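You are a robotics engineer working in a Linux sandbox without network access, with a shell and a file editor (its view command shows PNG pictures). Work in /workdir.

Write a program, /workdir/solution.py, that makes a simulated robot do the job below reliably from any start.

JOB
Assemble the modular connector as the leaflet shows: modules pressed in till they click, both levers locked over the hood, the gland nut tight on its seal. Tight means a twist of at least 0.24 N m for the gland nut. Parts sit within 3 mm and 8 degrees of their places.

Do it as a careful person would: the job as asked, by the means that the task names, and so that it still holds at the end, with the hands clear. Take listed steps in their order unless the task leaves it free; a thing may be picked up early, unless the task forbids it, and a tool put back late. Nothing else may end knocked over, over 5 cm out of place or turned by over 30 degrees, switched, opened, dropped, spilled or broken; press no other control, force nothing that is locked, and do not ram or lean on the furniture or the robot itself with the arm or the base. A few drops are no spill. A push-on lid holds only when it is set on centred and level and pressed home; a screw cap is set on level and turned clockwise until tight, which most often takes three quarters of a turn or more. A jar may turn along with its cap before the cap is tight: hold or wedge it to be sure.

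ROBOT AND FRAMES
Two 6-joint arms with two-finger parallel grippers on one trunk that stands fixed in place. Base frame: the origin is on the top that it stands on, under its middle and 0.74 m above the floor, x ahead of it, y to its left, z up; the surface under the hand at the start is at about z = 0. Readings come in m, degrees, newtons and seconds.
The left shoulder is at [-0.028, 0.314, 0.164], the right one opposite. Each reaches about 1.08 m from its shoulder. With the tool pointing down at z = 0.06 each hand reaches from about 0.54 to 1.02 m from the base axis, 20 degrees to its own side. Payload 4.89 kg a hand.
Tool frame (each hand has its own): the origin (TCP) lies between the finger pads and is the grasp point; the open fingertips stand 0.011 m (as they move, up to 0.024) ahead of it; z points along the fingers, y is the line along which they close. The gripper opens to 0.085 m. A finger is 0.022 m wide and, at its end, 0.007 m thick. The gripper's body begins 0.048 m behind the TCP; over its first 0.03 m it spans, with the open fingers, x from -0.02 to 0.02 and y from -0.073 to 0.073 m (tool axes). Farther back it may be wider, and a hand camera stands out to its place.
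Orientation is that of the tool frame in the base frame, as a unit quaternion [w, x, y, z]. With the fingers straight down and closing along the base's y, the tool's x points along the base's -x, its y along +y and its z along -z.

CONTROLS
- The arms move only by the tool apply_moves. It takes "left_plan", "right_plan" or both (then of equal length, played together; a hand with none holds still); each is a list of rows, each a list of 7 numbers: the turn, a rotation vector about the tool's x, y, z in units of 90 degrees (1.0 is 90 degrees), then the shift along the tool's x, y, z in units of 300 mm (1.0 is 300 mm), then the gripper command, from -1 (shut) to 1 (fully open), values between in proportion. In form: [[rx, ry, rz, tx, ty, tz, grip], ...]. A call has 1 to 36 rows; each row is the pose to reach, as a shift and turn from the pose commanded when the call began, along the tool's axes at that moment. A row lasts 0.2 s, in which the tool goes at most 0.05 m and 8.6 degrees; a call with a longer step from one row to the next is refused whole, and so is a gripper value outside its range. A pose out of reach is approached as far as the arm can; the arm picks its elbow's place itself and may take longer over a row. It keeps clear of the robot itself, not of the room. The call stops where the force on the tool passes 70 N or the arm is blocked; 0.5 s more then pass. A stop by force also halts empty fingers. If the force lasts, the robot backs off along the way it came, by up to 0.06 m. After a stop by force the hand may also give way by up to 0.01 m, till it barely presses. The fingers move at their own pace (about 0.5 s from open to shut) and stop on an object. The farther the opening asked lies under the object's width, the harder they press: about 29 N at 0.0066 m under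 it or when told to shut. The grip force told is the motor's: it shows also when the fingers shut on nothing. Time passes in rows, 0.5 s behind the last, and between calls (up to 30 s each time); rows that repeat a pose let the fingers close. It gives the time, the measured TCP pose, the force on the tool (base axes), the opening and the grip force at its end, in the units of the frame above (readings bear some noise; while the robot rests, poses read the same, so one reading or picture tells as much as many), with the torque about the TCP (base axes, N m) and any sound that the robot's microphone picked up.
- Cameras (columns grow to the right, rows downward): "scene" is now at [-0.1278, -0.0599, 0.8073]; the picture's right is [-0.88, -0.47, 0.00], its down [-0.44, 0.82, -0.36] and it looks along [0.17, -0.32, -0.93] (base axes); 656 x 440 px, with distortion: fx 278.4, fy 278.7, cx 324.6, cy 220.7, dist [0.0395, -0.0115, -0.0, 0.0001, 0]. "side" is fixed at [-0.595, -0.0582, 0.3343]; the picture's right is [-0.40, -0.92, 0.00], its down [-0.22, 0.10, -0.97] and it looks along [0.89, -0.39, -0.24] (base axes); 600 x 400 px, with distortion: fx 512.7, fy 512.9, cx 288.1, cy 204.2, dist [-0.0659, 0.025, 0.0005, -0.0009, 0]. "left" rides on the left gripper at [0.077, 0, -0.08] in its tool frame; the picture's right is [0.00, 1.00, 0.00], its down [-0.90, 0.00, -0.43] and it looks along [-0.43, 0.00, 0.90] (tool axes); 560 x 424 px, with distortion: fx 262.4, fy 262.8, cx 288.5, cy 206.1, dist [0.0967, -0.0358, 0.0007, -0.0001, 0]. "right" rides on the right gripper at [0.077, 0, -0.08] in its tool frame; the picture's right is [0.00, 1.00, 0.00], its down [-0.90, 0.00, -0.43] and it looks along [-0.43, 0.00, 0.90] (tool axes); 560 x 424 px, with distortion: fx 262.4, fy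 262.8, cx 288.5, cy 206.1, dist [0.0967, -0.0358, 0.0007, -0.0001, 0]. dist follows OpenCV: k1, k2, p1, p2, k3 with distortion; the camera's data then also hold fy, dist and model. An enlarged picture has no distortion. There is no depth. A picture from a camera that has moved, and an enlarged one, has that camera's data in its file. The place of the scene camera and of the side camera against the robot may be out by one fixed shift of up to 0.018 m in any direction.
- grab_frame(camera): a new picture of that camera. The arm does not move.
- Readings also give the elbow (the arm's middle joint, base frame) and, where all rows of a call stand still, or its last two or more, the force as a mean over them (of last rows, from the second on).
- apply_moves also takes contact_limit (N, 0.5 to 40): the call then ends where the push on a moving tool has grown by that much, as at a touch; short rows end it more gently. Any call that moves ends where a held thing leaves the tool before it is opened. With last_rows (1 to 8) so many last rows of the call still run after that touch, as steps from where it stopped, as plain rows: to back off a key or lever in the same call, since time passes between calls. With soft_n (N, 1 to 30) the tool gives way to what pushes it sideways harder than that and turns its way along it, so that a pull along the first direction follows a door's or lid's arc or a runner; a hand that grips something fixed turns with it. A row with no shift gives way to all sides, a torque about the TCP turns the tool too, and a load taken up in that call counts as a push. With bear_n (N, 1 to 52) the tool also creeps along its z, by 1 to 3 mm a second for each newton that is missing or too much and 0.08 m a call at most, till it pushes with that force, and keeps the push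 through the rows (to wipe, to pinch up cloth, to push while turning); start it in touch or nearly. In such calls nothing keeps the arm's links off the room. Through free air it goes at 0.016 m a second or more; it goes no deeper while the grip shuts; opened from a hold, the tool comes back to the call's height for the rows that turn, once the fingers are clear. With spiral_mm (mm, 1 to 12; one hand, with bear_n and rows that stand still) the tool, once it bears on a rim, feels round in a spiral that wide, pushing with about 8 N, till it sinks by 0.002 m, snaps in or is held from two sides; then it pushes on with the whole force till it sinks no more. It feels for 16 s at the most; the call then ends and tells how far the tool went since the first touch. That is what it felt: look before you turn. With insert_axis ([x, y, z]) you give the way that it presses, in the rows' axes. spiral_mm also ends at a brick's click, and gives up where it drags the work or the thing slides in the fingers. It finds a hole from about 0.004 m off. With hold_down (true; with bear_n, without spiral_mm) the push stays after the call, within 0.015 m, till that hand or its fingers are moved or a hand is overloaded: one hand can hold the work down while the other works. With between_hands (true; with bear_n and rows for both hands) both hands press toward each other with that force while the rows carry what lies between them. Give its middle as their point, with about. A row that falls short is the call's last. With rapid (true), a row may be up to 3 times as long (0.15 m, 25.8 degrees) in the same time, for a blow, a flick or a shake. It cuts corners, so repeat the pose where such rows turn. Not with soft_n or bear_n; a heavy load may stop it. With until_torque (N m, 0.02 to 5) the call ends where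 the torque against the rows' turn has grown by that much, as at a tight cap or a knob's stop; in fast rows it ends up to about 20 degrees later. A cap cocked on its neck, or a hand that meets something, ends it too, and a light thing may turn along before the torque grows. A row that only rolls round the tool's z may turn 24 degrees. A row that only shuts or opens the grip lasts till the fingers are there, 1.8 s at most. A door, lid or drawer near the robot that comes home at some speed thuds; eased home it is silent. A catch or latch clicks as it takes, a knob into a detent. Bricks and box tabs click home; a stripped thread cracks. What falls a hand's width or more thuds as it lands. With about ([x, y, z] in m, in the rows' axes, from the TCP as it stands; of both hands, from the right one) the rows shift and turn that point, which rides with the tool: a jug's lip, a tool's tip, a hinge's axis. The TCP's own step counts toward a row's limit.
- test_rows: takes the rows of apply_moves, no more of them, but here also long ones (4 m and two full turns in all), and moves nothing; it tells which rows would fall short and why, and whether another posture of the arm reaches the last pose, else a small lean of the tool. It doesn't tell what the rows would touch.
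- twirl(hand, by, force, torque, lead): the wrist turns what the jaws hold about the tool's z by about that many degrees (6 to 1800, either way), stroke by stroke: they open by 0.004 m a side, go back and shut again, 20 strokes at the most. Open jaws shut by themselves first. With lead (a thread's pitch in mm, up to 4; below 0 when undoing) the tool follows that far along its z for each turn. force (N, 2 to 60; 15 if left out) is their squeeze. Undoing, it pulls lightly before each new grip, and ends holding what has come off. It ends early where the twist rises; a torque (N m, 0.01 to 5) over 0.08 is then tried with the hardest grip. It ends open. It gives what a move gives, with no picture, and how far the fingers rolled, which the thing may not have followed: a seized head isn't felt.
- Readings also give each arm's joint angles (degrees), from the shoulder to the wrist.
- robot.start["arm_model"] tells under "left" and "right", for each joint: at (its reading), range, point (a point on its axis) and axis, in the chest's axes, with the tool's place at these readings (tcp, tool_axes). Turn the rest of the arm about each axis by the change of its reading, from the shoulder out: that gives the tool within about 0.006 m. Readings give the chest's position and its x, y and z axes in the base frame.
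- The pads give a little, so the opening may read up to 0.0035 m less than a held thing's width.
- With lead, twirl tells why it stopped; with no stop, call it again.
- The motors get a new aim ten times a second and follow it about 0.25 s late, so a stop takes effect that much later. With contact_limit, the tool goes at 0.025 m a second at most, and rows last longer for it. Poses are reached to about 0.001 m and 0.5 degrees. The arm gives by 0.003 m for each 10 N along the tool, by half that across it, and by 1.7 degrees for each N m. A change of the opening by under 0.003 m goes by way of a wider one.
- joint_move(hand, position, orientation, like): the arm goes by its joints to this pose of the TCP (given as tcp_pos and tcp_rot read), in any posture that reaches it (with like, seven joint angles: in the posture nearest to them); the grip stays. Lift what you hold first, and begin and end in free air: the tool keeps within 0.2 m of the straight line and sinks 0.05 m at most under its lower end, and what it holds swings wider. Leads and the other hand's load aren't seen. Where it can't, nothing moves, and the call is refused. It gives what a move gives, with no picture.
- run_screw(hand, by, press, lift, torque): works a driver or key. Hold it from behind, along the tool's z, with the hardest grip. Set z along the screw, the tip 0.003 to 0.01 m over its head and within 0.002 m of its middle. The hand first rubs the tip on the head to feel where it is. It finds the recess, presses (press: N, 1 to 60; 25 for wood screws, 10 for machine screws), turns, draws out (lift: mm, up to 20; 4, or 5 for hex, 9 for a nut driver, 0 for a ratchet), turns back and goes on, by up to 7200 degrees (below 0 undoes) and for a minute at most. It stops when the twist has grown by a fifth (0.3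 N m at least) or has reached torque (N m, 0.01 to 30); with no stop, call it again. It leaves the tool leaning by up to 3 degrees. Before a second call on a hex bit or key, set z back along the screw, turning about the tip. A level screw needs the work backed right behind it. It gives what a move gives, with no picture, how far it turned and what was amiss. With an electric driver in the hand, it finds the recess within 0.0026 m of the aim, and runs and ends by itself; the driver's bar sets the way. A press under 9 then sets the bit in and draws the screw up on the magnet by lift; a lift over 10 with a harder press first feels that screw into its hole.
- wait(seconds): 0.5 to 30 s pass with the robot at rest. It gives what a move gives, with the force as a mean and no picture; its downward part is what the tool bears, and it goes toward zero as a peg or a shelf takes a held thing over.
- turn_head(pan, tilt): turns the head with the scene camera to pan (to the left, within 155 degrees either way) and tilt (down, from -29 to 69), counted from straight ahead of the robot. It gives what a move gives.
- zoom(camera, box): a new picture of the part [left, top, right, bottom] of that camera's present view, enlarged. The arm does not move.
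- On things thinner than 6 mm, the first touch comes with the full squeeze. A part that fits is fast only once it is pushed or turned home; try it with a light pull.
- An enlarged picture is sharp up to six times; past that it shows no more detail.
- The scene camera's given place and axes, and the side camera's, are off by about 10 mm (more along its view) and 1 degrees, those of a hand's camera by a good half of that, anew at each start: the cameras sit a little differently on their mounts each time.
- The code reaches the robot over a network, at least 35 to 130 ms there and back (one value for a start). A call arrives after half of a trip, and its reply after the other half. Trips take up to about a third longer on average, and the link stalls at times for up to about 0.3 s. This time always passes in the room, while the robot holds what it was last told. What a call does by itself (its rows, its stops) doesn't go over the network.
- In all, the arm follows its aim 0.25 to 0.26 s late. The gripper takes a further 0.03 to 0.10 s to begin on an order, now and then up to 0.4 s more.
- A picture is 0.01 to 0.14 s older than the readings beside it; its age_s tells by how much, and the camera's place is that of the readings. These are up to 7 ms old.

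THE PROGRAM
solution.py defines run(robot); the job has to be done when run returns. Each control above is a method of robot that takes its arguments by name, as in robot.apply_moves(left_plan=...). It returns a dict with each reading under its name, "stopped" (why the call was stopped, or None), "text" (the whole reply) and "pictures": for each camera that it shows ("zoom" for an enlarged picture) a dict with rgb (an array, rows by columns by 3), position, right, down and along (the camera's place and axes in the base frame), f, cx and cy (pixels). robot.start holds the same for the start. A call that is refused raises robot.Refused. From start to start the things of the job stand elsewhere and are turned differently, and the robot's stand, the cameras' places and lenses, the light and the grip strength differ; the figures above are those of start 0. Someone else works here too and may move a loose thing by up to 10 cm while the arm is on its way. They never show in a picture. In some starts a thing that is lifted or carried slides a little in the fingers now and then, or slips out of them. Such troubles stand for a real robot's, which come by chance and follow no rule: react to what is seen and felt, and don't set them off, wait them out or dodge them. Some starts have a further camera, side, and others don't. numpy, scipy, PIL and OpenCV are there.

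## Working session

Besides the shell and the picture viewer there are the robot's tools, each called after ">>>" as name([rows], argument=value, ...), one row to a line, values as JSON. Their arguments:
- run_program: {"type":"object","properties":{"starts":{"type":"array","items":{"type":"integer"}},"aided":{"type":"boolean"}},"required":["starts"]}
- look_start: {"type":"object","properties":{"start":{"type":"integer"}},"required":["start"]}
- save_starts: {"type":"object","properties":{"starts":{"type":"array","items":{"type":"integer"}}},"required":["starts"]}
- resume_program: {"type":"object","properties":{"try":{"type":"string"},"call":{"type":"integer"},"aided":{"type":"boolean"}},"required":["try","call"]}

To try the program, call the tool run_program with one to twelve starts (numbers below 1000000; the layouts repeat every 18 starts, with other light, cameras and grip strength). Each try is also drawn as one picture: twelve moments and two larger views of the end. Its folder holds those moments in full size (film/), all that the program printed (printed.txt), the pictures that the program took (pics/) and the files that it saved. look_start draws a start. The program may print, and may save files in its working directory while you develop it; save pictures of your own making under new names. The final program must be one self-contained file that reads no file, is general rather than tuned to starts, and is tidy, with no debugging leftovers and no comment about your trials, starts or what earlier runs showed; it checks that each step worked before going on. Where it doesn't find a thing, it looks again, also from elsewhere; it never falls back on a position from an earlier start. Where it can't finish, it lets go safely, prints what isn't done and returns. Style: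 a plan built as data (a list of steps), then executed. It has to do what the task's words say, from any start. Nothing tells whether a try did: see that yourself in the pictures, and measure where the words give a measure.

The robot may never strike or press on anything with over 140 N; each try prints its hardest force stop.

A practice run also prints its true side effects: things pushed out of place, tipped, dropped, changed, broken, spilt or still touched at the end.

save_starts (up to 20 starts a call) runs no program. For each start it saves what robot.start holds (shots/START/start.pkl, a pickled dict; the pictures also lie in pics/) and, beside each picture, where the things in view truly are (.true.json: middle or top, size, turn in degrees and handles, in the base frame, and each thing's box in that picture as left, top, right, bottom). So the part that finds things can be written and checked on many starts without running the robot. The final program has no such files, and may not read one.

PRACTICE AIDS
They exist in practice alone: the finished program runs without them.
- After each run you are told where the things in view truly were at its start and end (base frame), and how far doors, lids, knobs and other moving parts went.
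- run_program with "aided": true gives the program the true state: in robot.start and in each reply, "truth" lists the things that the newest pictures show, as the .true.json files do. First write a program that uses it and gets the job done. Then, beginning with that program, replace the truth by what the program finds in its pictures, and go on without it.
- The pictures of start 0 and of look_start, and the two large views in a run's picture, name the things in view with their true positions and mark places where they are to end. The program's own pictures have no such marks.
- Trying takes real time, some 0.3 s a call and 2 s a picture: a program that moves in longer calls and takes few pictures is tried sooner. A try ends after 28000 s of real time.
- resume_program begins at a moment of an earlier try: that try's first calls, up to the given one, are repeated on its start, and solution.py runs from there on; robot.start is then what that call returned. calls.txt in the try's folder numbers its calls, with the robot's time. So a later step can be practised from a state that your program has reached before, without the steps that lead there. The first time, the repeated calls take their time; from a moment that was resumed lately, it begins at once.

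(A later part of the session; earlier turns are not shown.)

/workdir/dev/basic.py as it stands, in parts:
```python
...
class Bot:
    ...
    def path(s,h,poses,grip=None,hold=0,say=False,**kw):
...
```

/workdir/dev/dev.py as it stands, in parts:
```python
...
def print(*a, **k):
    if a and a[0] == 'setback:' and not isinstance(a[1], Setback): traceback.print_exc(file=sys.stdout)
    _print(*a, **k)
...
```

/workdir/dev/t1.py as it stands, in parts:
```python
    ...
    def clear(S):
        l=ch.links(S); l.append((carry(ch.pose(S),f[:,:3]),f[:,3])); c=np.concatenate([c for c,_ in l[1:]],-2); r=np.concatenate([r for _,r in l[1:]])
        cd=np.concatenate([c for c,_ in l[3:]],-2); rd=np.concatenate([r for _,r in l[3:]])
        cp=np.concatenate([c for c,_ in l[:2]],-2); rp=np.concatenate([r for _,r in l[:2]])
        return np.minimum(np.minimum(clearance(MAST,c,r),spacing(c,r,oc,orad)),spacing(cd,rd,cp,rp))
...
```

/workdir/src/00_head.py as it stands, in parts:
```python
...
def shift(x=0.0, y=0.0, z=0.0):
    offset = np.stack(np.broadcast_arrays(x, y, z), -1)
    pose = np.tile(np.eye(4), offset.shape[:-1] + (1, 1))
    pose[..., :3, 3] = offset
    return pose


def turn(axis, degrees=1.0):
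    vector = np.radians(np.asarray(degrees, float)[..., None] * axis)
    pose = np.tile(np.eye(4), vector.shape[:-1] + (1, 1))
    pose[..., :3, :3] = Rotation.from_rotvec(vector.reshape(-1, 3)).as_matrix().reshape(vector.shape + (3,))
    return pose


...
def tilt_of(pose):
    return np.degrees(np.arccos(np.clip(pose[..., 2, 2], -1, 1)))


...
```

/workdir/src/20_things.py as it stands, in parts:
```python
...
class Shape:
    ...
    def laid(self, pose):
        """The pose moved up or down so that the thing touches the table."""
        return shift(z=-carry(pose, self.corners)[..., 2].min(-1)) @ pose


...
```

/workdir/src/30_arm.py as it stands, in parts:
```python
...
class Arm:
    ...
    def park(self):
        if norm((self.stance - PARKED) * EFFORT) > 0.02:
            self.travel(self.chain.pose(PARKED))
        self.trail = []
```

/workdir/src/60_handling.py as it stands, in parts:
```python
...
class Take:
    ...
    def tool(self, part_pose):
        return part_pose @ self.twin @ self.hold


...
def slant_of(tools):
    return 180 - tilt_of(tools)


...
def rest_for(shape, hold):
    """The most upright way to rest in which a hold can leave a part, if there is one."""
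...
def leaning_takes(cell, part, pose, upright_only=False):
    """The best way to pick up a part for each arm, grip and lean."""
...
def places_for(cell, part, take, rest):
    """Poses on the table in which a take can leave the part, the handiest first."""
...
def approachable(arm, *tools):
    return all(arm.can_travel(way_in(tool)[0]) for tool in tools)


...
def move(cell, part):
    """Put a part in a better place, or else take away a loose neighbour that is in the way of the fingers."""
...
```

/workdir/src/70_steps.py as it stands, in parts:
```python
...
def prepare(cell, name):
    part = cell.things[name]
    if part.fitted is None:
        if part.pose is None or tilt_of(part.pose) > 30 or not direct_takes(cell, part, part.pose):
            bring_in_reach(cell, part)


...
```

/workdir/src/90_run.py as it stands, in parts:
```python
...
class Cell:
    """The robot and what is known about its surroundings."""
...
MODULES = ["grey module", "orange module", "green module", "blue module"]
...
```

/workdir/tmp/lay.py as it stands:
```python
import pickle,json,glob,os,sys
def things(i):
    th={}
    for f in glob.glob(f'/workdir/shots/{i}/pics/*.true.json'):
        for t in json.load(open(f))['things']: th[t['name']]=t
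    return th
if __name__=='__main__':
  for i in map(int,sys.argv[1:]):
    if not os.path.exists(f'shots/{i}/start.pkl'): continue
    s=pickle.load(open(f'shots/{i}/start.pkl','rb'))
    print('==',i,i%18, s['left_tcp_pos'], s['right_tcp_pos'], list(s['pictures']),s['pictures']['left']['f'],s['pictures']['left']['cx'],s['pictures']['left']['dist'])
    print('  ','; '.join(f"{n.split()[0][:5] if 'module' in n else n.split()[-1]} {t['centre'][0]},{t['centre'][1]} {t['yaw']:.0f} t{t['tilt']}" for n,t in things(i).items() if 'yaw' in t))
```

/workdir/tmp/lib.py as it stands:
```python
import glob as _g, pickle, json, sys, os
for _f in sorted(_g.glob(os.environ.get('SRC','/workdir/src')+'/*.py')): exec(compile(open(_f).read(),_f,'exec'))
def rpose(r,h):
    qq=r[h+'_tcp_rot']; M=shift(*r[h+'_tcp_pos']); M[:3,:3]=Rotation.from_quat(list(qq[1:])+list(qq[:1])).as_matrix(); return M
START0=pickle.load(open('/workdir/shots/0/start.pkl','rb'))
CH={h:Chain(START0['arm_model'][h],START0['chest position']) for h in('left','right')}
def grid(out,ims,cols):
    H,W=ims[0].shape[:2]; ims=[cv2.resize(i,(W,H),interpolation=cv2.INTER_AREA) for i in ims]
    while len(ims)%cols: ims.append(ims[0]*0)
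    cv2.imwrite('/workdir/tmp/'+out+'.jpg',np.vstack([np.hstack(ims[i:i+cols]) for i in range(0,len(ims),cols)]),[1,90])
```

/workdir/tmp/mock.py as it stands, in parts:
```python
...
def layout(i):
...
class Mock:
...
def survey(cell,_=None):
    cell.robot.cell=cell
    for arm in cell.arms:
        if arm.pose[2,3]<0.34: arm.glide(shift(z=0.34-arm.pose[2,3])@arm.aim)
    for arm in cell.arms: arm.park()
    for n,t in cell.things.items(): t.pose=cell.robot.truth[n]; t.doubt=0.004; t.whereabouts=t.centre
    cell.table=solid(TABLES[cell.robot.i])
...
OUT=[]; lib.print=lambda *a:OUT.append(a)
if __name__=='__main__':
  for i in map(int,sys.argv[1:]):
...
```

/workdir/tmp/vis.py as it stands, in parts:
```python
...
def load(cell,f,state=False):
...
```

View /workdir/runs/036_start308/film.png

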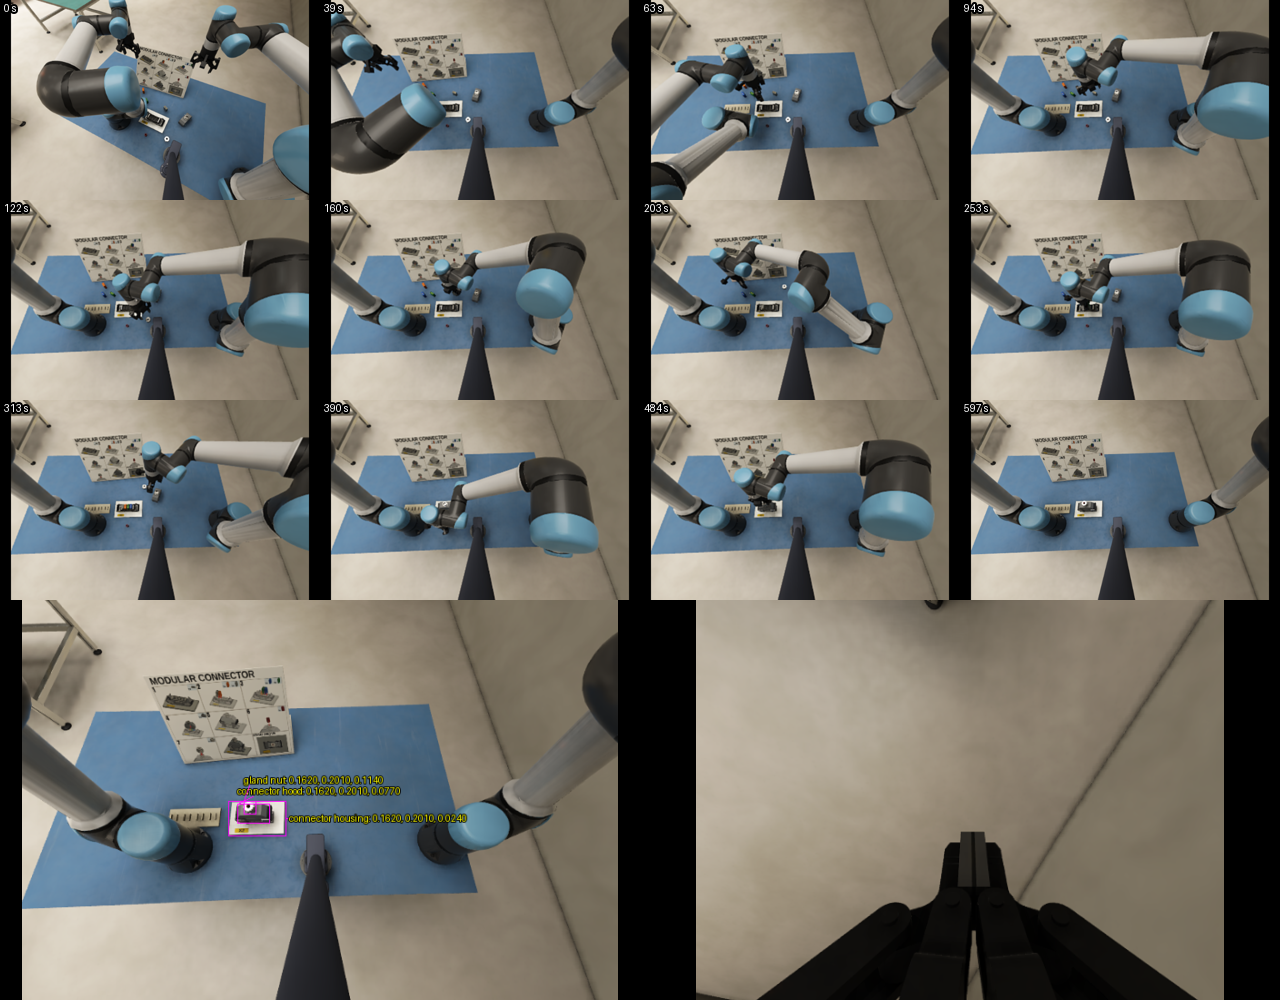

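>>> run_program(starts=[312,313,314,315,316,317,319,333,334])

```text
start 312: the program ran to its end; ended at 722 s after 285 calls; force stops 0; side effects: none; picture: runs/037_start312/film.png
truly, at the start (base frame, m): connector housing middle [0.16, 0.05, 0.024], turned 90.0 degrees; connector hood middle [0.086, 0.212, 0.037], turned -15.0 degrees; gland seal middle [0.074, 0.081, 0.011], turned -174.0 degrees; grey power module middle [0.268, 0.131, 0.021], turned 130.0 degrees; orange signal module middle [0.085, -0.266, 0.021], turned 105.0 degrees; green data module middle [-0.025, -0.157, 0.021], turned 144.0 degrees; blue air module middle [0.065, -0.061, 0.021], turned -139.0 degrees; gland nut middle [0.222, 0.222, 0.011], turned -132.0 degrees
truly, at the end (base frame, m): connector housing middle [0.16, 0.05, 0.024], turned 90.0 degrees; connector hood middle [0.16, 0.05, 0.077], turned -91.0 degrees; gland seal middle [0.16, 0.05, 0.111], turned 46.0 degrees; grey power module middle [0.16, 0.023, 0.045], turned 90.0 degrees; orange signal module middle [0.16, 0.041, 0.045], turned 90.0 degrees; green data module middle [0.16, 0.059, 0.045], turned -90.0 degrees; blue air module middle [0.16, 0.077, 0.045], turned -90.0 degrees; gland nut middle [0.16, 0.05, 0.114], turned -118.0 degrees
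truly, parts that move: right locking lever turns from 0 (shut) to 50 (open) degrees: 50 at the start, -0 to 50 on the way, 0 at the end; left locking lever turns from 0 (shut) to 50 (open) degrees: 50 at the start, -0 to 50 on the way, 0 at the end
done: all things found
done: room to work on the housing
done: grey module upright and within reach
done: orange module upright and within reach
done: green module upright and within reach
done: blue module upright and within reach
done: hood upright and within reach
done: seal upright and within reach
done: nut upright and within reach
done: grey module clicked into its slot
done: orange module clicked into its slot
done: green module clicked into its slot
done: blue module clicked into its slot
done: hood on the housing
done: first lever locked
done: second lever locked
done: seal in the gland
done: gland nut tight
done: hands clear

start 313: the program ran to its end; ended at 1528 s after 548 calls; force stops 0; side effects: none; picture: runs/037_start313/film.png
truly, at the start (base frame, m): connector housing middle [0.2, -0.313, 0.024], turned -34.0 degrees; connector hood middle [0.22, -0.542, 0.037], turned 132.0 degrees; gland seal middle [0.214, -0.147, 0.011], turned -131.0 degrees; grey power module middle [-0.155, -0.239, 0.021], turned 106.0 degrees; orange signal module middle [0.231, -0.188, 0.021], turned 93.0 degrees; green data module middle [0.15, -0.111, 0.021], turned -35.0 degrees; blue air module middle [0.045, -0.263, 0.021], turned 17.0 degrees; gland nut middle [0.357, -0.357, 0.011], turned 33.0 degrees; leaflet middle [0.428, -0.17, 0.133], turned -42.0 degrees; right locking lever middle [0.249, -0.346, 0.026], turned to 50.0 degrees (shut 0.0, open 50.0)
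truly, at the end (base frame, m): connector housing middle [0.2, -0.313, 0.024], turned -34.0 degrees; connector hood middle [0.199, -0.313, 0.077], turned -35.0 degrees; gland seal middle [0.199, -0.313, 0.111], turned -29.0 degrees; grey power module middle [0.177, -0.298, 0.045], turned 146.0 degrees; orange signal module middle [0.192, -0.308, 0.045], turned 146.0 degrees; green data module middle [0.207, -0.318, 0.045], turned 146.0 degrees; gland nut middle [0.199, -0.313, 0.114], turned -62.0 degrees
truly, parts that move: right locking lever turns from 0 (shut) to 50 (open) degrees: 50 at the start, -0 to 50 on the way, 0 at the end; left locking lever turns from 0 (shut) to 50 (open) degrees: 50 at the start, -0 to 50 on the way, 0 at the end
done: all things found
done: room to work on the housing
done: grey module upright and within reach
done: orange module upright and within reach
done: green module upright and within reach
done: blue module upright and within reach
setback: the hood is no longer in its place
done: hood upright and within reach
done: seal upright and within reach
done: nut upright and within reach
done: grey module clicked into its slot
done: orange module clicked into its slot
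done: green module clicked into its slot
done: blue module clicked into its slot
done: hood on the housing
done: first lever locked
done: second lever locked
setback: the seal slipped out of the fingers
done: seal in the gland
setback: the nut slipped out of the fingers
setback: the nut slipped out of the fingers
done: gland nut tight
done: hands clear

start 314: the program ran to its end; ended at 695 s after 291 calls; force stops 0; side effects: none; picture: runs/037_start314/film.png
truly, at the start (base frame, m): connector housing middle [0.183, 0.045, 0.024], turned 99.0 degrees; connector hood middle [0.034, 0.1, 0.037], turned -18.0 degrees; gland seal middle [0.105, 0.183, 0.011], turned 37.0 degrees; grey power module middle [0.353, -0.053, 0.021], turned -133.0 degrees; orange signal module middle [0.366, -0.164, 0.021], turned 56.0 degrees; green data module middle [0.252, -0.287, 0.021], turned 89.0 degrees; blue air module middle [0.336, 0.003, 0.021], turned 167.0 degrees; gland nut middle [0.38, 0.243, 0.011], turned -173.0 degrees
truly, at the end (base frame, m): connector housing middle [0.183, 0.045, 0.024], turned 99.0 degrees; connector hood middle [0.183, 0.045, 0.077], turned -82.0 degrees; gland seal middle [0.183, 0.045, 0.111], turned 129.0 degrees; grey power module middle [0.187, 0.018, 0.045], turned 98.0 degrees; orange signal module middle [0.184, 0.036, 0.045], turned -81.0 degrees; green data module middle [0.182, 0.054, 0.045], turned 99.0 degrees; blue air module middle [0.179, 0.072, 0.045], turned 99.0 degrees; gland nut middle [0.183, 0.045, 0.114], turned -110.0 degrees
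truly, parts that move: right locking lever turns from 0 (shut) to 50 (open) degrees: 50 at the start, -0 to 50 on the way, 0 at the end; left locking lever turns from 0 (shut) to 50 (open) degrees: 50 at the start, 0 to 50 on the way, 0 at the end
done: all things found
done: room to work on the housing
done: grey module upright and within reach
done: orange module upright and within reach
done: green module upright and within reach
done: blue module upright and within reach
setback: the hood slipped out of the fingers
done: hood upright and within reach
done: seal upright and within reach
done: nut upright and within reach
done: grey module clicked into its slot
done: orange module clicked into its slot
done: green module clicked into its slot
done: blue module clicked into its slot
done: hood on the housing
done: first lever locked
done: second lever locked
done: seal in the gland
done: gland nut tight
done: hands clear

start 315: the program ran to its end; ended at 3715 s after 1281 calls; force stops 0; side effects: none; picture: runs/037_start315/film.png
truly, at the start (base frame, m): connector housing middle [0.231, -0.313, 0.024], turned -36.0 degrees; connector hood middle [0.389, -0.468, 0.037], turned 25.0 degrees; gland seal middle [0.301, -0.428, 0.011], turned -150.0 degrees; grey power module middle [-0.045, -0.281, 0.021], turned 36.0 degrees; orange signal module middle [0.114, -0.111, 0.021], turned 1.0 degrees; green data module middle [-0.053, -0.355, 0.007], turned -51.0 degrees; blue air module middle [0.116, 0.007, 0.021], turned -31.0 degrees; gland nut middle [0.157, -0.523, 0.011], turned -15.0 degrees; leaflet middle [0.355, -0.117, 0.133], turned -43.0 degrees
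truly, at the end (base frame, m): connector housing middle [0.231, -0.313, 0.024], turned -36.0 degrees; connector hood middle [0.231, -0.313, 0.077], turned 144.0 degrees; gland seal middle [0.23, -0.313, 0.111], turned -159.0 degrees; orange signal module middle [0.223, -0.308, 0.045], turned -36.0 degrees; blue air module middle [0.253, -0.329, 0.045], turned -36.0 degrees; gland nut middle [0.231, -0.313, 0.114], turned 86.0 degrees
truly, parts that move: right locking lever turns from 0 (shut) to 50 (open) degrees: 50 at the start, -0 to 50 on the way, 0 at the end; left locking lever turns from 0 (shut) to 50 (open) degrees: 50 at the start, -0 to 50 on the way, 0 at the end
done: all things found
done: room to work on the housing
done: grey module upright and within reach
done: orange module upright and within reach
setback: the green module slipped out of the fingers
done: green module upright and within reach
done: blue module upright and within reach
done: hood upright and within reach
done: seal upright and within reach
setback: the nut slipped out of the fingers
setback: the nut slipped out of the fingers
setback: the nut slipped out of the fingers
setback: the nut slipped out of the fingers
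setback: the nut slipped out of the fingers
setback: the nut slipped out of the fingers
setback: the nut slipped out of the fingers
setback: the nut slipped out of the fingers
setback: the nut could not be brought within reach
setback: the nut could not be brought within reach
setback: the nut could not be brought within reach
setback: the nut could not be brought within reach
setback: the nut slipped out of the fingers
done: nut upright and within reach
done: grey module clicked into its slot
done: orange module clicked into its slot
setback: the green module slipped out of the fingers
done: green module clicked into its slot
done: blue module clicked into its slot
done: hood on the housing
done: first lever locked
done: second lever locked
done: seal in the gland
done: gland nut tight
done: hands clear

start 316: the program ran to its end; ended at 874 s after 342 calls; force stops 0; side effects: none; picture: runs/037_start316/film.png
truly, at the start (base frame, m): connector housing middle [0.199, 0.314, 0.024], turned -129.0 degrees; connector hood middle [0.228, 0.168, 0.037], turned -150.0 degrees; gland seal middle [0.202, 0.022, 0.011], turned -53.0 degrees; grey power module middle [0.26, 0.475, 0.021], turned -147.0 degrees; orange signal module middle [0.471, 0.468, 0.021], turned 12.0 degrees; green data module middle [0.565, 0.464, 0.021], turned 118.0 degrees; blue air module middle [0.388, 0.232, 0.021], turned 13.0 degrees; gland nut middle [-0.035, 0.249, 0.011], turned 173.0 degrees; leaflet middle [0.4, 0.03, 0.133], turned -136.0 degrees; module board middle [0.346, 0.46, 0.009], turned -135.0 degrees
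truly, at the end (base frame, m): connector housing middle [0.199, 0.314, 0.024], turned -129.0 degrees; connector hood middle [0.199, 0.314, 0.077], turned -130.0 degrees; gland seal middle [0.199, 0.314, 0.111], turned -6.0 degrees; grey power module middle [0.216, 0.335, 0.045], turned 51.0 degrees; orange signal module middle [0.205, 0.321, 0.045], turned 51.0 degrees; green data module middle [0.193, 0.307, 0.045], turned 51.0 degrees; blue air module middle [0.182, 0.293, 0.045], turned 51.0 degrees; gland nut middle [0.199, 0.314, 0.114], turned 113.0 degrees
truly, parts that move: left locking lever turns from 0 (shut) to 50 (open) degrees: 50 at the start, -0 to 50 on the way, 0 at the end; right locking lever turns from 0 (shut) to 50 (open) degrees: 50 at the start, -0 to 50 on the way, 0 at the end
done: all things found
done: room to work on the housing
done: grey module upright and within reach
done: orange module upright and within reach
done: green module upright and within reach
done: blue module upright and within reach
done: hood upright and within reach
done: seal upright and within reach
done: nut upright and within reach
done: grey module clicked into its slot
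done: orange module clicked into its slot
done: green module clicked into its slot
done: blue module clicked into its slot
done: hood on the housing
done: first lever locked
done: second lever locked
done: seal in the gland
done: gland nut tight
done: hands clear

start 317: the program ran to its end; ended at 950 s after 356 calls; force stops 0; side effects: none; picture: runs/037_start317/film.png
truly, at the start (base frame, m): connector housing middle [0.205, 0.29, 0.024], turned -135.0 degrees; connector hood middle [0.123, 0.089, 0.037], turned -134.0 degrees; gland seal middle [0.354, 0.309, 0.011], turned 5.0 degrees; grey power module middle [0.345, 0.61, 0.021], turned -92.0 degrees; orange signal module middle [0.437, 0.421, 0.007], turned -47.0 degrees; green data module middle [0.069, 0.297, 0.007], turned -115.0 degrees; blue air module middle [0.231, 0.446, 0.021], turned 3.0 degrees; gland nut middle [0.247, 0.196, 0.011], turned 136.0 degrees; leaflet middle [0.414, 0.038, 0.133], turned -140.0 degrees; right locking lever middle [0.163, 0.248, 0.026], turned to 50.0 degrees (shut 0.0, open 50.0); left locking lever middle [0.247, 0.332, 0.026], turned to 50.0 degrees (shut 0.0, open 50.0)
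truly, at the end (base frame, m): connector housing middle [0.205, 0.29, 0.024], turned -135.0 degrees; connector hood middle [0.205, 0.289, 0.077], turned -136.0 degrees; gland seal middle [0.205, 0.289, 0.111], turned -175.0 degrees; grey power module middle [0.224, 0.309, 0.045], turned 44.0 degrees; orange signal module middle [0.211, 0.296, 0.045], turned -135.0 degrees; green data module middle [0.199, 0.283, 0.045], turned 45.0 degrees; blue air module middle [0.186, 0.271, 0.045], turned 45.0 degrees; gland nut middle [0.205, 0.289, 0.114], turned 13.0 degrees
truly, parts that move: right locking lever turns from 0 (shut) to 50 (open) degrees: 50 at the start, -0 to 50 on the way, 0 at the end; left locking lever turns from 0 (shut) to 50 (open) degrees: 50 at the start, 0 to 50 on the way, 0 at the end
done: all things found
done: room to work on the housing
done: grey module upright and within reach
done: orange module upright and within reach
done: green module upright and within reach
done: blue module upright and within reach
done: hood upright and within reach
done: seal upright and within reach
done: nut upright and within reach
done: grey module clicked into its slot
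done: orange module clicked into its slot
done: green module clicked into its slot
done: blue module clicked into its slot
done: hood on the housing
done: first lever locked
done: second lever locked
done: seal in the gland
done: gland nut tight
done: hands clear

start 319: the program ran to its end; ended at 935 s after 344 calls; force stops 0; side effects: none; picture: runs/037_start319/film.png
truly, at the start (base frame, m): connector housing middle [0.215, 0.271, 0.024], turned -147.0 degrees; connector hood middle [-0.001, 0.264, 0.037], turned -40.0 degrees; gland seal middle [0.185, 0.087, 0.011], turned 125.0 degrees; grey power module middle [0.36, 0.312, 0.021], turned 33.0 degrees; orange signal module middle [0.442, 0.422, 0.007], turned 69.0 degrees; green data module middle [0.316, 0.496, 0.021], turned -88.0 degrees; blue air module middle [0.346, 0.589, 0.021], turned 27.0 degrees; gland nut middle [0.082, 0.116, 0.011], turned -108.0 degrees; leaflet middle [0.389, 0.069, 0.133], turned -135.0 degrees
truly, at the end (base frame, m): connector housing middle [0.215, 0.271, 0.024], turned -147.0 degrees; connector hood middle [0.216, 0.271, 0.077], turned -147.0 degrees; gland seal middle [0.216, 0.271, 0.111], turned 46.0 degrees; grey power module middle [0.238, 0.286, 0.045], turned 34.0 degrees; orange signal module middle [0.223, 0.276, 0.045], turned -146.0 degrees; green data module middle [0.208, 0.266, 0.045], turned -146.0 degrees; blue air module middle [0.193, 0.256, 0.045], turned 34.0 degrees; gland nut middle [0.216, 0.271, 0.114], turned 8.0 degrees
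truly, parts that move: left locking lever turns from 0 (shut) to 50 (open) degrees: 50 at the start, -0 to 50 on the way, 0 at the end; right locking lever turns from 0 (shut) to 50 (open) degrees: 50 at the start, -0 to 50 on the way, 0 at the end
done: all things found
done: room to work on the housing
done: grey module upright and within reach
done: orange module upright and within reach
done: green module upright and within reach
done: blue module upright and within reach
done: hood upright and within reach
done: seal upright and within reach
done: nut upright and within reach
done: grey module clicked into its slot
done: orange module clicked into its slot
done: green module clicked into its slot
done: blue module clicked into its slot
done: hood on the housing
done: first lever locked
done: second lever locked
done: seal in the gland
done: gland nut tight
done: hands clear

start 333: the program ran to its end; ended at 1109 s after 370 calls; force stops 0; side effects: none; picture: runs/037_start333/film.png
truly, at the start (base frame, m): connector housing middle [0.231, -0.313, 0.024], turned -36.0 degrees; connector hood middle [0.389, -0.468, 0.037], turned 25.0 degrees; gland seal middle [0.301, -0.428, 0.011], turned -150.0 degrees; grey power module middle [-0.045, -0.281, 0.021], turned 36.0 degrees; orange signal module middle [0.114, -0.111, 0.021], turned 1.0 degrees; green data module middle [-0.053, -0.355, 0.007], turned -51.0 degrees; blue air module middle [0.116, 0.007, 0.021], turned -31.0 degrees; gland nut middle [0.157, -0.523, 0.011], turned -15.0 degrees; leaflet middle [0.355, -0.117, 0.133], turned -43.0 degrees
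truly, at the end (base frame, m): connector housing middle [0.231, -0.313, 0.024], turned -36.0 degrees; connector hood middle [0.231, -0.313, 0.077], turned -36.0 degrees; gland seal middle [0.231, -0.314, 0.111], turned 61.0 degrees; grey power module middle [0.209, -0.297, 0.045], turned 145.0 degrees; orange signal module middle [0.223, -0.308, 0.045], turned -36.0 degrees; green data module middle [0.238, -0.319, 0.045], turned 145.0 degrees; blue air module middle [0.253, -0.329, 0.045], turned -36.0 degrees; gland nut middle [0.231, -0.313, 0.114], turned -95.0 degrees
truly, parts that move: right locking lever turns from 0 (shut) to 50 (open) degrees: 50 at the start, -0 to 50 on the way, 0 at the end; left locking lever turns from 0 (shut) to 50 (open) degrees: 50 at the start, -0 to 50 on the way, 0 at the end
done: all things found
done: room to work on the housing
done: grey module upright and within reach
done: orange module upright and within reach
done: green module upright and within reach
done: blue module upright and within reach
done: hood upright and within reach
done: seal upright and within reach
done: nut upright and within reach
done: grey module clicked into its slot
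done: orange module clicked into its slot
done: green module clicked into its slot
done: blue module clicked into its slot
done: hood on the housing
done: first lever locked
done: second lever locked
done: seal in the gland
done: gland nut tight
done: hands clear

start 334: the program ran to its end; ended at 975 s after 391 calls; force stops 0; side effects: none; picture: runs/037_start334/film.png
truly, at the start (base frame, m): connector housing middle [0.199, 0.314, 0.024], turned -129.0 degrees; connector hood middle [0.228, 0.168, 0.037], turned -150.0 degrees; gland seal middle [0.202, 0.022, 0.011], turned -53.0 degrees; grey power module middle [0.26, 0.475, 0.021], turned -147.0 degrees; orange signal module middle [0.471, 0.468, 0.021], turned 12.0 degrees; green data module middle [0.565, 0.464, 0.021], turned 118.0 degrees; blue air module middle [0.388, 0.232, 0.021], turned 13.0 degrees; gland nut middle [-0.035, 0.249, 0.011], turned 173.0 degrees; leaflet middle [0.4, 0.03, 0.133], turned -136.0 degrees
truly, at the end (base frame, m): connector housing middle [0.199, 0.314, 0.024], turned -129.0 degrees; connector hood middle [0.199, 0.314, 0.077], turned 50.0 degrees; gland seal middle [0.199, 0.314, 0.111], turned 163.0 degrees; grey power module middle [0.216, 0.335, 0.045], turned 51.0 degrees; orange signal module middle [0.205, 0.321, 0.045], turned 51.0 degrees; green data module middle [0.193, 0.307, 0.045], turned 50.0 degrees; blue air module middle [0.182, 0.293, 0.045], turned 51.0 degrees; gland nut middle [0.199, 0.314, 0.114], turned 108.0 degrees
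truly, parts that move: left locking lever turns from 0 (shut) to 50 (open) degrees: 50 at the start, -0 to 50 on the way, 0 at the end; right locking lever turns from 0 (shut) to 50 (open) degrees: 50 at the start, -0 to 50 on the way, 0 at the end
done: all things found
done: room to work on the housing
done: grey module upright and within reach
done: orange module upright and within reach
done: green module upright and within reach
done: blue module upright and within reach
done: hood upright and within reach
done: seal upright and within reach
done: nut upright and within reach
done: grey module clicked into its slot
done: orange module clicked into its slot
done: green module clicked into its slot
done: blue module clicked into its slot
done: hood on the housing
done: first lever locked
done: second lever locked
done: seal in the gland
done: gland nut tight
done: hands clear
```

```bash
cd /workdir/runs/037_start315; ls; ls pics | wc -l; ls pics | head -5; ls pics | tail -3; head -c 1200 calls.txt; wc calls.txt; sed -n 200,215p calls.txt | cut -c1-250
```

```text
calls.txt
film
film.png
pics
printed.txt
solution.py
728
000_left.json
000_left.png
000_right.json
000_right.png
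000_scene.json
995_zoom.png
996_zoom.json
996_zoom.png
1 1.4 s apply_moves
2 3.0 s apply_moves
3 8.7 s apply_moves
4 16.7 s apply_moves
5 21.0 s apply_moves
6 22.6 s turn_head
7 22.7 s zoom
8 22.9 s zoom
9 23.1 s zoom
10 23.2 s zoom
11 44.2 s apply_moves
12 50.8 s apply_moves
13 51.0 s zoom
14 55.7 s apply_moves
15 55.8 s zoom
16 61.2 s apply_moves
17 61.3 s zoom
18 65.7 s apply_moves
19 65.8 s zoom
20 69.3 s apply_moves
21 69.5 s zoom
22 77.4 s apply_moves
23 78.5 s apply_moves
24 86.6 s apply_moves
25 94.4 s apply_moves
26 95.3 s apply_moves
27 95.4 s zoom
28 99.8 s apply_moves
29 99.9 s zoom
30 104.2 s apply_moves
31 104.4 s zoom
32 109.5 s apply_moves
33 113.8 s apply_moves
34 113.9 s zoom
35 116.9 s apply_moves
36 117.0 s zoom
37 125.1 s apply_moves
38 131.1 s apply_moves
39 133.6 s apply_moves
40 138.0 s apply_moves
41 138.2 s zoom
42 144.7 s apply_moves
43 144.8 s zoom
44 151.7 s apply_moves
45 151.8 s zoom
46 153.5 s apply_moves
47 157.1 s apply_moves
48 158.8 s apply_moves
49 161.8 s apply_moves
50 167.3 s apply_moves
51 167.4 s zoom
52 167.7 s zoom
53 172.4 s apply_moves
54 173.7 s apply_moves
55 176.7 s apply_moves
56 184.7 s apply_moves
57 191.0 s apply_moves
58 197.0 s apply_moves
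59 203.1 s apply_moves
60 203.2 s zoom
61  1281  5124 29296 calls.txt
200 673.9 s apply_moves
201 674.7 s apply_moves
202 676.3 s apply_moves
203 681.8 s apply_moves
204 682.9 s turn_head
205 683.0 s zoom
206 683.2 s zoom
207 683.3 s zoom
208 683.5 s zoom
209 694.2 s apply_moves
210 694.4 s zoom
211 701.1 s apply_moves
212 702.9 s apply_moves
213 703.0 s zoom
214 715.6 s apply_moves
215 715.7 s zoom
```

View /workdir/runs/037_start315/film.png

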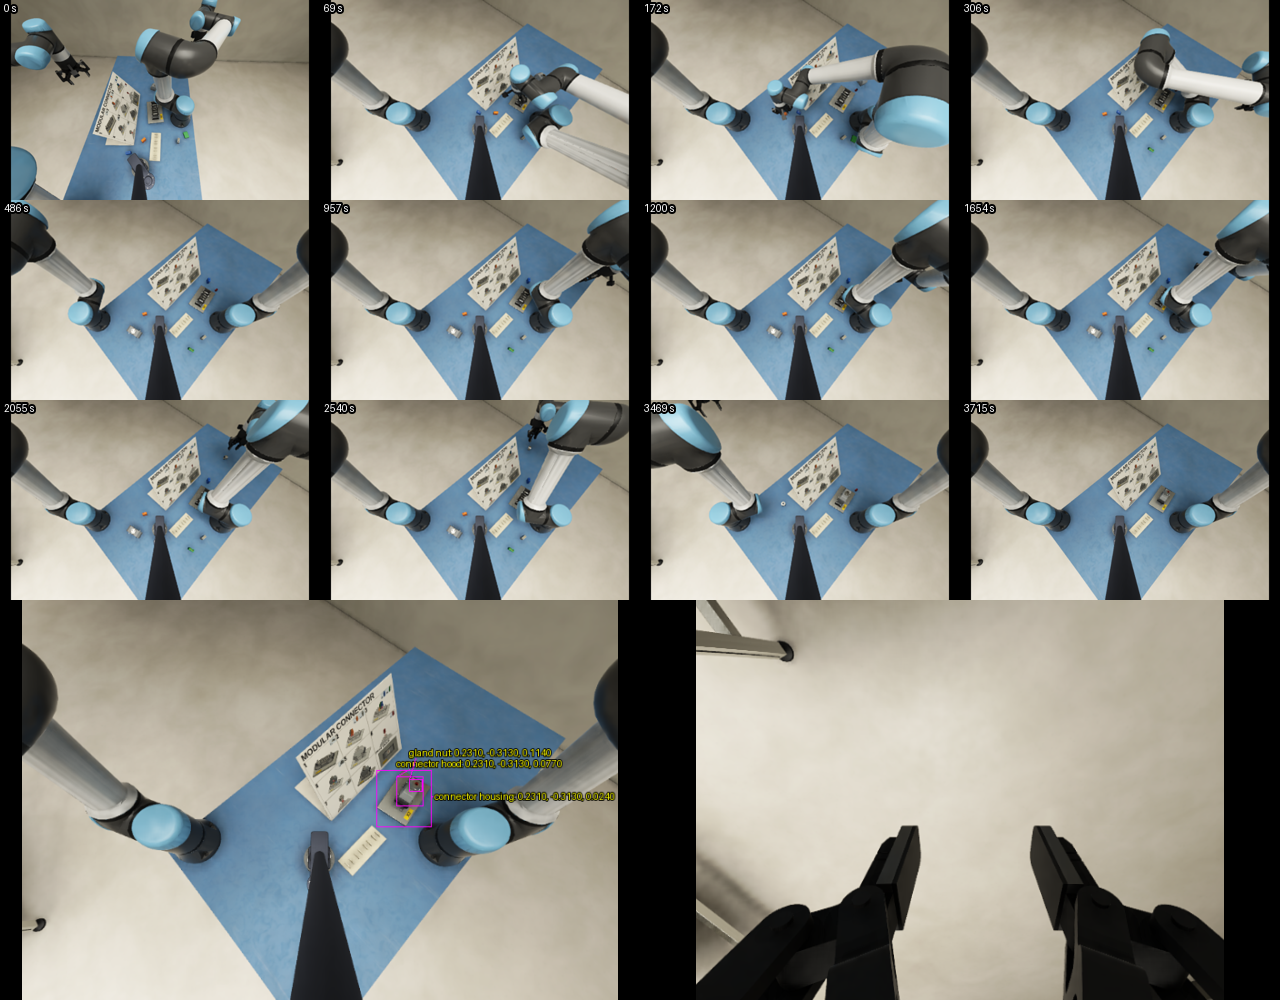

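```bash
cd /workdir/tmp; cat > zs.py <<'E'
import sys,glob,json,cv2,numpy as np,os
run,a,b,cols,w=sys.argv[1],*map(int,sys.argv[2:6]); minf=float(sys.argv[6]) if len(sys.argv)>6 else 0
ims=[]
for n in range(a,b):
    p='/workdir/runs/%s/pics/%03d_zoom'%(run,n)
    if not os.path.exists(p+'.png'): continue
    j=json.load(open(p+'.json'))
    if j['position'][2]>0.7 or j['f']<minf: continue
    im=cv2.imread(p+'.png'); im=cv2.resize(im,(w,w*3//4),interpolation=cv2.INTER_AREA)
    cv2.putText(im,str(n),(2,12),0,.45,(0,255,255),1); ims.append(im)
while len(ims)%cols: ims.append(ims[0]*0)
cv2.imwrite('a.jpg',np.vstack([np.hstack(ims[i:i+cols]) for i in range(0,len(ims),cols)]),[1,90]); print(len(ims))
E
cat ../runs/037_start315/pics/210_zoom.json; echo; grep turn_head ../runs/037_start315/calls.txt | tr '\n' ' '; python3 zs.py 037_start315 150 400 8 220
```

```text
6 22.6 s turn_head 81 288.7 s turn_head 145 516.3 s turn_head 204 682.9 s turn_head 242 791.9 s turn_head 280 896.6 s turn_head 337 1050.2 s turn_head 354 1094.1 s turn_head 408 1246.6 s turn_head 497 1504.8 s turn_head 610 1838.6 s turn_head 722 2165.1 s turn_head 834 2485.0 s turn_head 955 2845.8 s turn_head 1010 3004.1 s turn_head 1091 3215.6 s turn_head 56cat: ../runs/037_start315/pics/210_zoom.json: No such file or directory
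```

View /workdir/tmp/a.jpg

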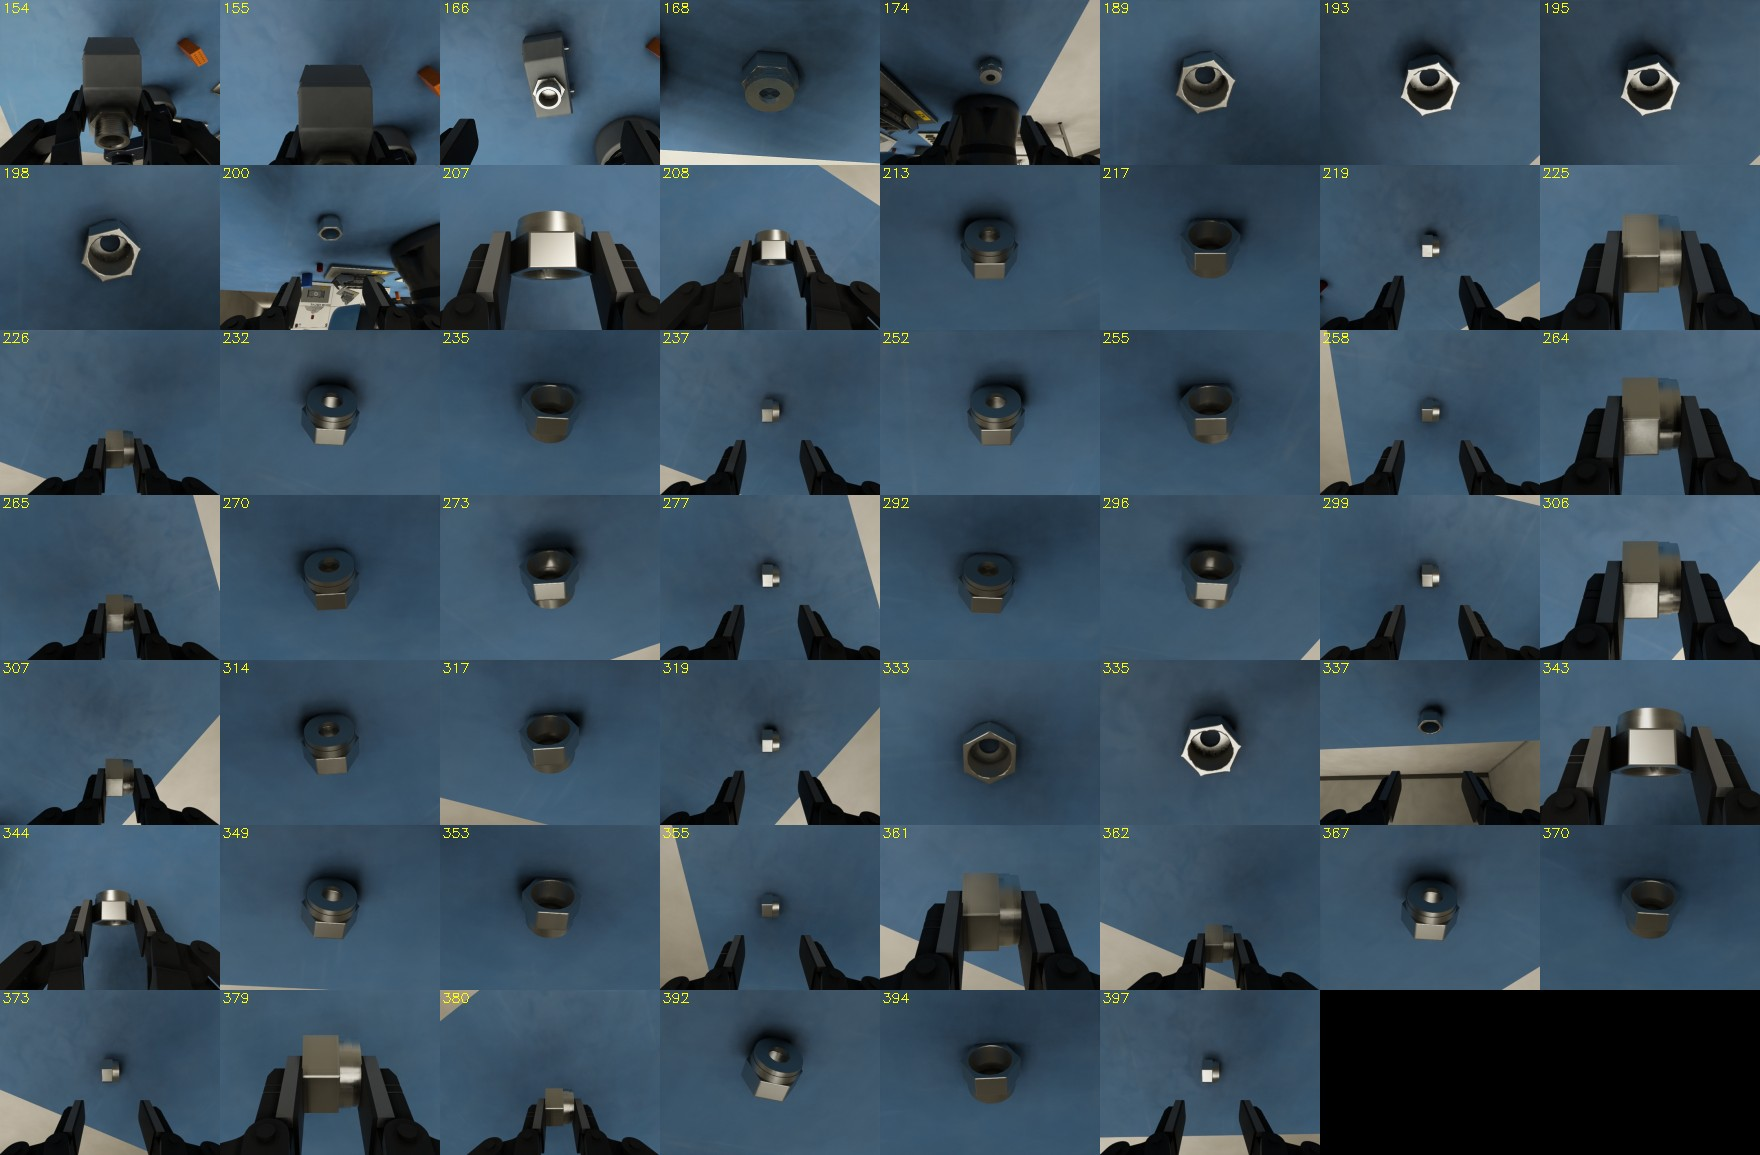

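```bash
cd /workdir/tmp; cat mock.py; cat > fz9.py <<'E'
from mock import *
import mock, lib
def setup(i,name,k,xy,yaw):
    T=layout(i); m=Mock(i,T); c=Cell(m); survey(c); p=c.things[name]; sh=p.shape
    order=MODULES+['hood','seal','nut']
    for n in order[:order.index(name)]: prepare(c,n)
    for a in c.arms: a.park()
    m.picks.clear()
    for t in c.things.values(): t.doubt=0.004
    T[name]=p.pose=shift(*xy)@turn(Z,yaw)@sh.laid(sh.rests[k]@shift(*-sh.centre)); p.whereabouts=p.centre
    return c,p,m
if __name__=='__main__':
    c,p,m=setup(9,'nut',2,(0.25,-0.6),10)
    print({n:(t.centre*1e3).round()[:2].tolist() for n,t in c.things.items()})
    for _ in range(5):
        t=time.time(); move(c,p); print(m.picks[-1],(p.centre*1e3).round(),round(tilt_of(p.pose)),'%.0fs'%(time.time()-t))
        if tilt_of(p.pose)>30:
            for tk in leaning_takes(c,p,p.pose,True):
                rest=rest_for(p.shape,tk.hold); G=list(places_for(c,p,tk,rest))
                print('   ',tk.arm.name,round(tk.cost,2),round(tk.room,3),'slant',round(slant_of(tk.tool(p.pose))),'rest',round(tilt_of(rest)),approachable(tk.arm,tk.tool(p.pose)),len(G),[approachable(tk.arm,g@tk.hold) for g in G[:3]])
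E
OMP_NUM_THREADS=1 timeout 550 python3 fz9.py
```

```text
import lib,time
from lib import *
import lay
NAMES={'connector housing':'housing','connector hood':'hood','gland seal':'seal','gland nut':'nut','grey power module':'grey module','orange signal module':'orange module','green data module':'green module','blue air module':'blue module','leaflet':'leaflet','module board':'board'}
def layout(i):
    th={}
    for k in sorted(map(int,os.listdir('/workdir/shots')),reverse=True):
        if k%18==i: th.update(lay.things(k))
    out={}
    for n,t in th.items():
        if n not in NAMES: continue
        P=shift(*t['centre'][:2],t['foot_top_z'][0])@turn(Z,t['yaw'])
        if t['tilt']>45: P=shift(*t['centre'])@turn(Z,t['yaw'])@(turn(Y,90) if t['centre'][2]<0.01 else turn(X,90))@shift(z=-0.021)
        out[NAMES[n]]=P
    out.setdefault('leaflet',shift(-0.166,-0.05)@turn(Z,89)); out.setdefault('board',out['housing']@shift(-0.3 if i in(0,7,9) else -0.22,-0.05 if i in(0,7,9) else 0)); out.setdefault('seal',shift(0.1,0.05))
    return out
class Mock:
    class Refused(Exception): pass
    def __init__(s,i,truth=None):
        s.start=pickle.load(open(f'/workdir/shots/{i if i!=13 else 31}/start.pkl','rb')); s.truth=truth or layout(i); s.i=i
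        s.T={h:rpose(s.start,h) for h in CH}; s.w={h:0.085 for h in CH}; s.t=0; s.calls=0; s.held=None; s.picks=[]; s.turned=0
    def reply(s,stopped=None):
        r={'stopped':stopped,'t':s.t,'text':''}
        for h,T in s.T.items():
            q=Rotation.from_matrix(T[:3,:3]).as_quat(); r.update({h+'_tcp_pos':T[:3,3].tolist(),h+'_tcp_rot':[q[3],*q[:3]],h+'_grip_width':s.w[h],h+'_contact_force':[0,0,0],h+'_moment':[0,0,0.4]})
        return r
    def test_rows(s,**k): return {'text':'every row is in reach'}
    def wait(s,**k): return s.reply()
    def apply_moves(s,left_plan=None,right_plan=None,**k):
        h='left' if left_plan else 'right'; rows=np.array(left_plan or right_plan); assert 1<=len(rows)<=36
        P=np.concatenate([s.T[h][None],s.T[h]@nudge(np.c_[rows[:,3:6]*300,rows[:,:3]*90])]); d,a=gap(P[:-1],P[1:])
        assert d.max()<=0.05 and (a.max()<=8.6 or a.max()<=24 and abs(rows[:,[0,1,3,4,5]]).max()<1e-6),(d.max(),a.max())
        s.T[h]=P[-1]; s.t+=0.2*len(rows)+0.7; s.calls+=1; w=(rows[-1,6]+1)*0.0425; st=None
        if k.get('contact_limit')==7: s.T[h]=blend(P[-2],P[-1],-0.5); st='force'
        if 'bear_n' in k and 'until_torque' not in k:
            if s.held: s.T[h]=shift(z=s.cell.things[s.held[1]].seats[0][2,3]-(s.T[h]@s.held[2])[2,3])@s.T[h]
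            else: s.T[h][2,3]=0.0896 if s.T[h][2,3]<0.12 else 0.1493
        if 'until_torque' in k:
            s.turned+=a.sum(); st='torque' if s.turned>1100 else None
        if s.held and s.held[0]==h:
            s.truth[s.held[1]]=s.T[h]@s.held[2]
            if w>0.001:
                n=s.held[1]; L=s.cell.things[n].shape.laid(s.truth[n])
                if gap(L,s.truth[n])[0]<0.008: s.truth[n]=L
                s.held=None; s.w[h]=w
        else:
            if w<0.001 and s.w[h]>0.001:
                tip=carry(s.T[h],np.array([[x,0,z] for x in(-0.01,0,0.01) for z in (0.021,0.012)]))
                for n,t in s.cell.things.items():
                    if t.shape.grips and (t.fitted is None or n=='nut') and clearance([b.at(s.truth[n]) for b in t.shape.solids],tip)<0.0:
                        rel=inv(s.T[h])@s.truth[n]; s.held=(h,n,rel); w=np.ptp(carry(rel,t.shape.corners if n=='nut' else next(b for b in t.shape.solids[::-1 if n=='hood' and rel[2,3]>0.075 else 1] if b.at(s.truth[n]).distance(tip).min()<0).corners)[:,1]); s.picks.append(f'{h[0]}:{n.split()[0]}@{180-tilt_of(s.T[h]):.0f}' if t.fitted is None else '.')
            s.w[h]=w
        return s.reply(st)
def survey(cell,_=None):
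    cell.robot.cell=cell
    for arm in cell.arms:
        if arm.pose[2,3]<0.34: arm.glide(shift(z=0.34-arm.pose[2,3])@arm.aim)
    for arm in cell.arms: arm.park()
    for n,t in cell.things.items(): t.pose=cell.robot.truth[n]; t.doubt=0.004; t.whereabouts=t.centre
    cell.table=solid(TABLES[cell.robot.i])
TABLES=pickle.load(open('/workdir/tmp/tables.pkl','rb'))
for _i in (14,16): TABLES[_i]=TABLES[min([k for k in TABLES if k not in (14,16)],key=lambda k:gap(layout(k)['leaflet'],layout(_i)['leaflet'])[0])]
def inspect(cell,part,*a): part.pose=cell.robot.truth[part.name]; part.doubt=0.001; part.whereabouts=part.centre
class V:
    pose=shift()
    def share(s,*a): return 1,1
lib.PLAN[0]=('found',survey,None); lib.RECOVERY[2]=lib.survey=survey; lib.ATTEMPTS=1
lib.inspect=inspect; lib.confirm=lib.glance=lambda *a:None; lib.check_load=lambda *a:True; lib.check_seated=lambda c,arm,*a:arm.rise(); lib.hand_view=lib.mask_for=lambda *a:V()
OUT=[]; lib.print=lambda *a:OUT.append(a)
if __name__=='__main__':
  for i in map(int,sys.argv[1:]):
    m=Mock(i); t=time.time(); OUT.clear(); run(m)
    print(i,[str(a[1]) for a in OUT if a[0]=='setback:'],f'cpu {time.time()-t:.0f} sim {m.t:.0f} calls {m.calls}',' '.join(m.picks),flush=True)
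{'leaflet': [355.0, -117.0], 'housing': [231.0, -313.0], 'board': [-41.0, -177.0], 'hood': [-0.0, 165.0], 'blue module': [120.0, 120.0], 'green module': [105.0, -150.0], 'orange module': [105.0, -225.0], 'grey module': [-45.0, -281.0], 'seal': [301.0, -428.0], 'nut': [250.0, -600.0]}
r:nut@50 [ 341. -657.   15.] 90 2s
    right 2.2 0.043 slant 40 rest 0 True 0 []
    right 2.26 0.043 slant 40 rest 0 True 156 [True, True, True]
r:nut@0 [ 334. -648.   15.] 90 5s
    right 2.27 0.024 slant 40 rest 0 True 0 []
    right 2.19 0.024 slant 40 rest 0 True 156 [True, True, True]
r:nut@0 [ 345. -634.   15.] 90 5s
    right 2.63 0.013 slant 40 rest 0 True 0 []
    right 2.64 0.013 slant 40 rest 0 True 156 [True, True, True]
r:nut@0 [ 360. -641.   15.] 90 5s
    right 2.16 0.043 slant 40 rest 0 True 0 []
    right 2.25 0.043 slant 40 rest 0 True 156 [True, True, True]
r:nut@0 [ 401. -588.   15.] 90 5s
    right 2.15 0.043 slant 40 rest 0 True 0 []
    right 2.16 0.043 slant 40 rest 0 True 160 [True, True, True]
```

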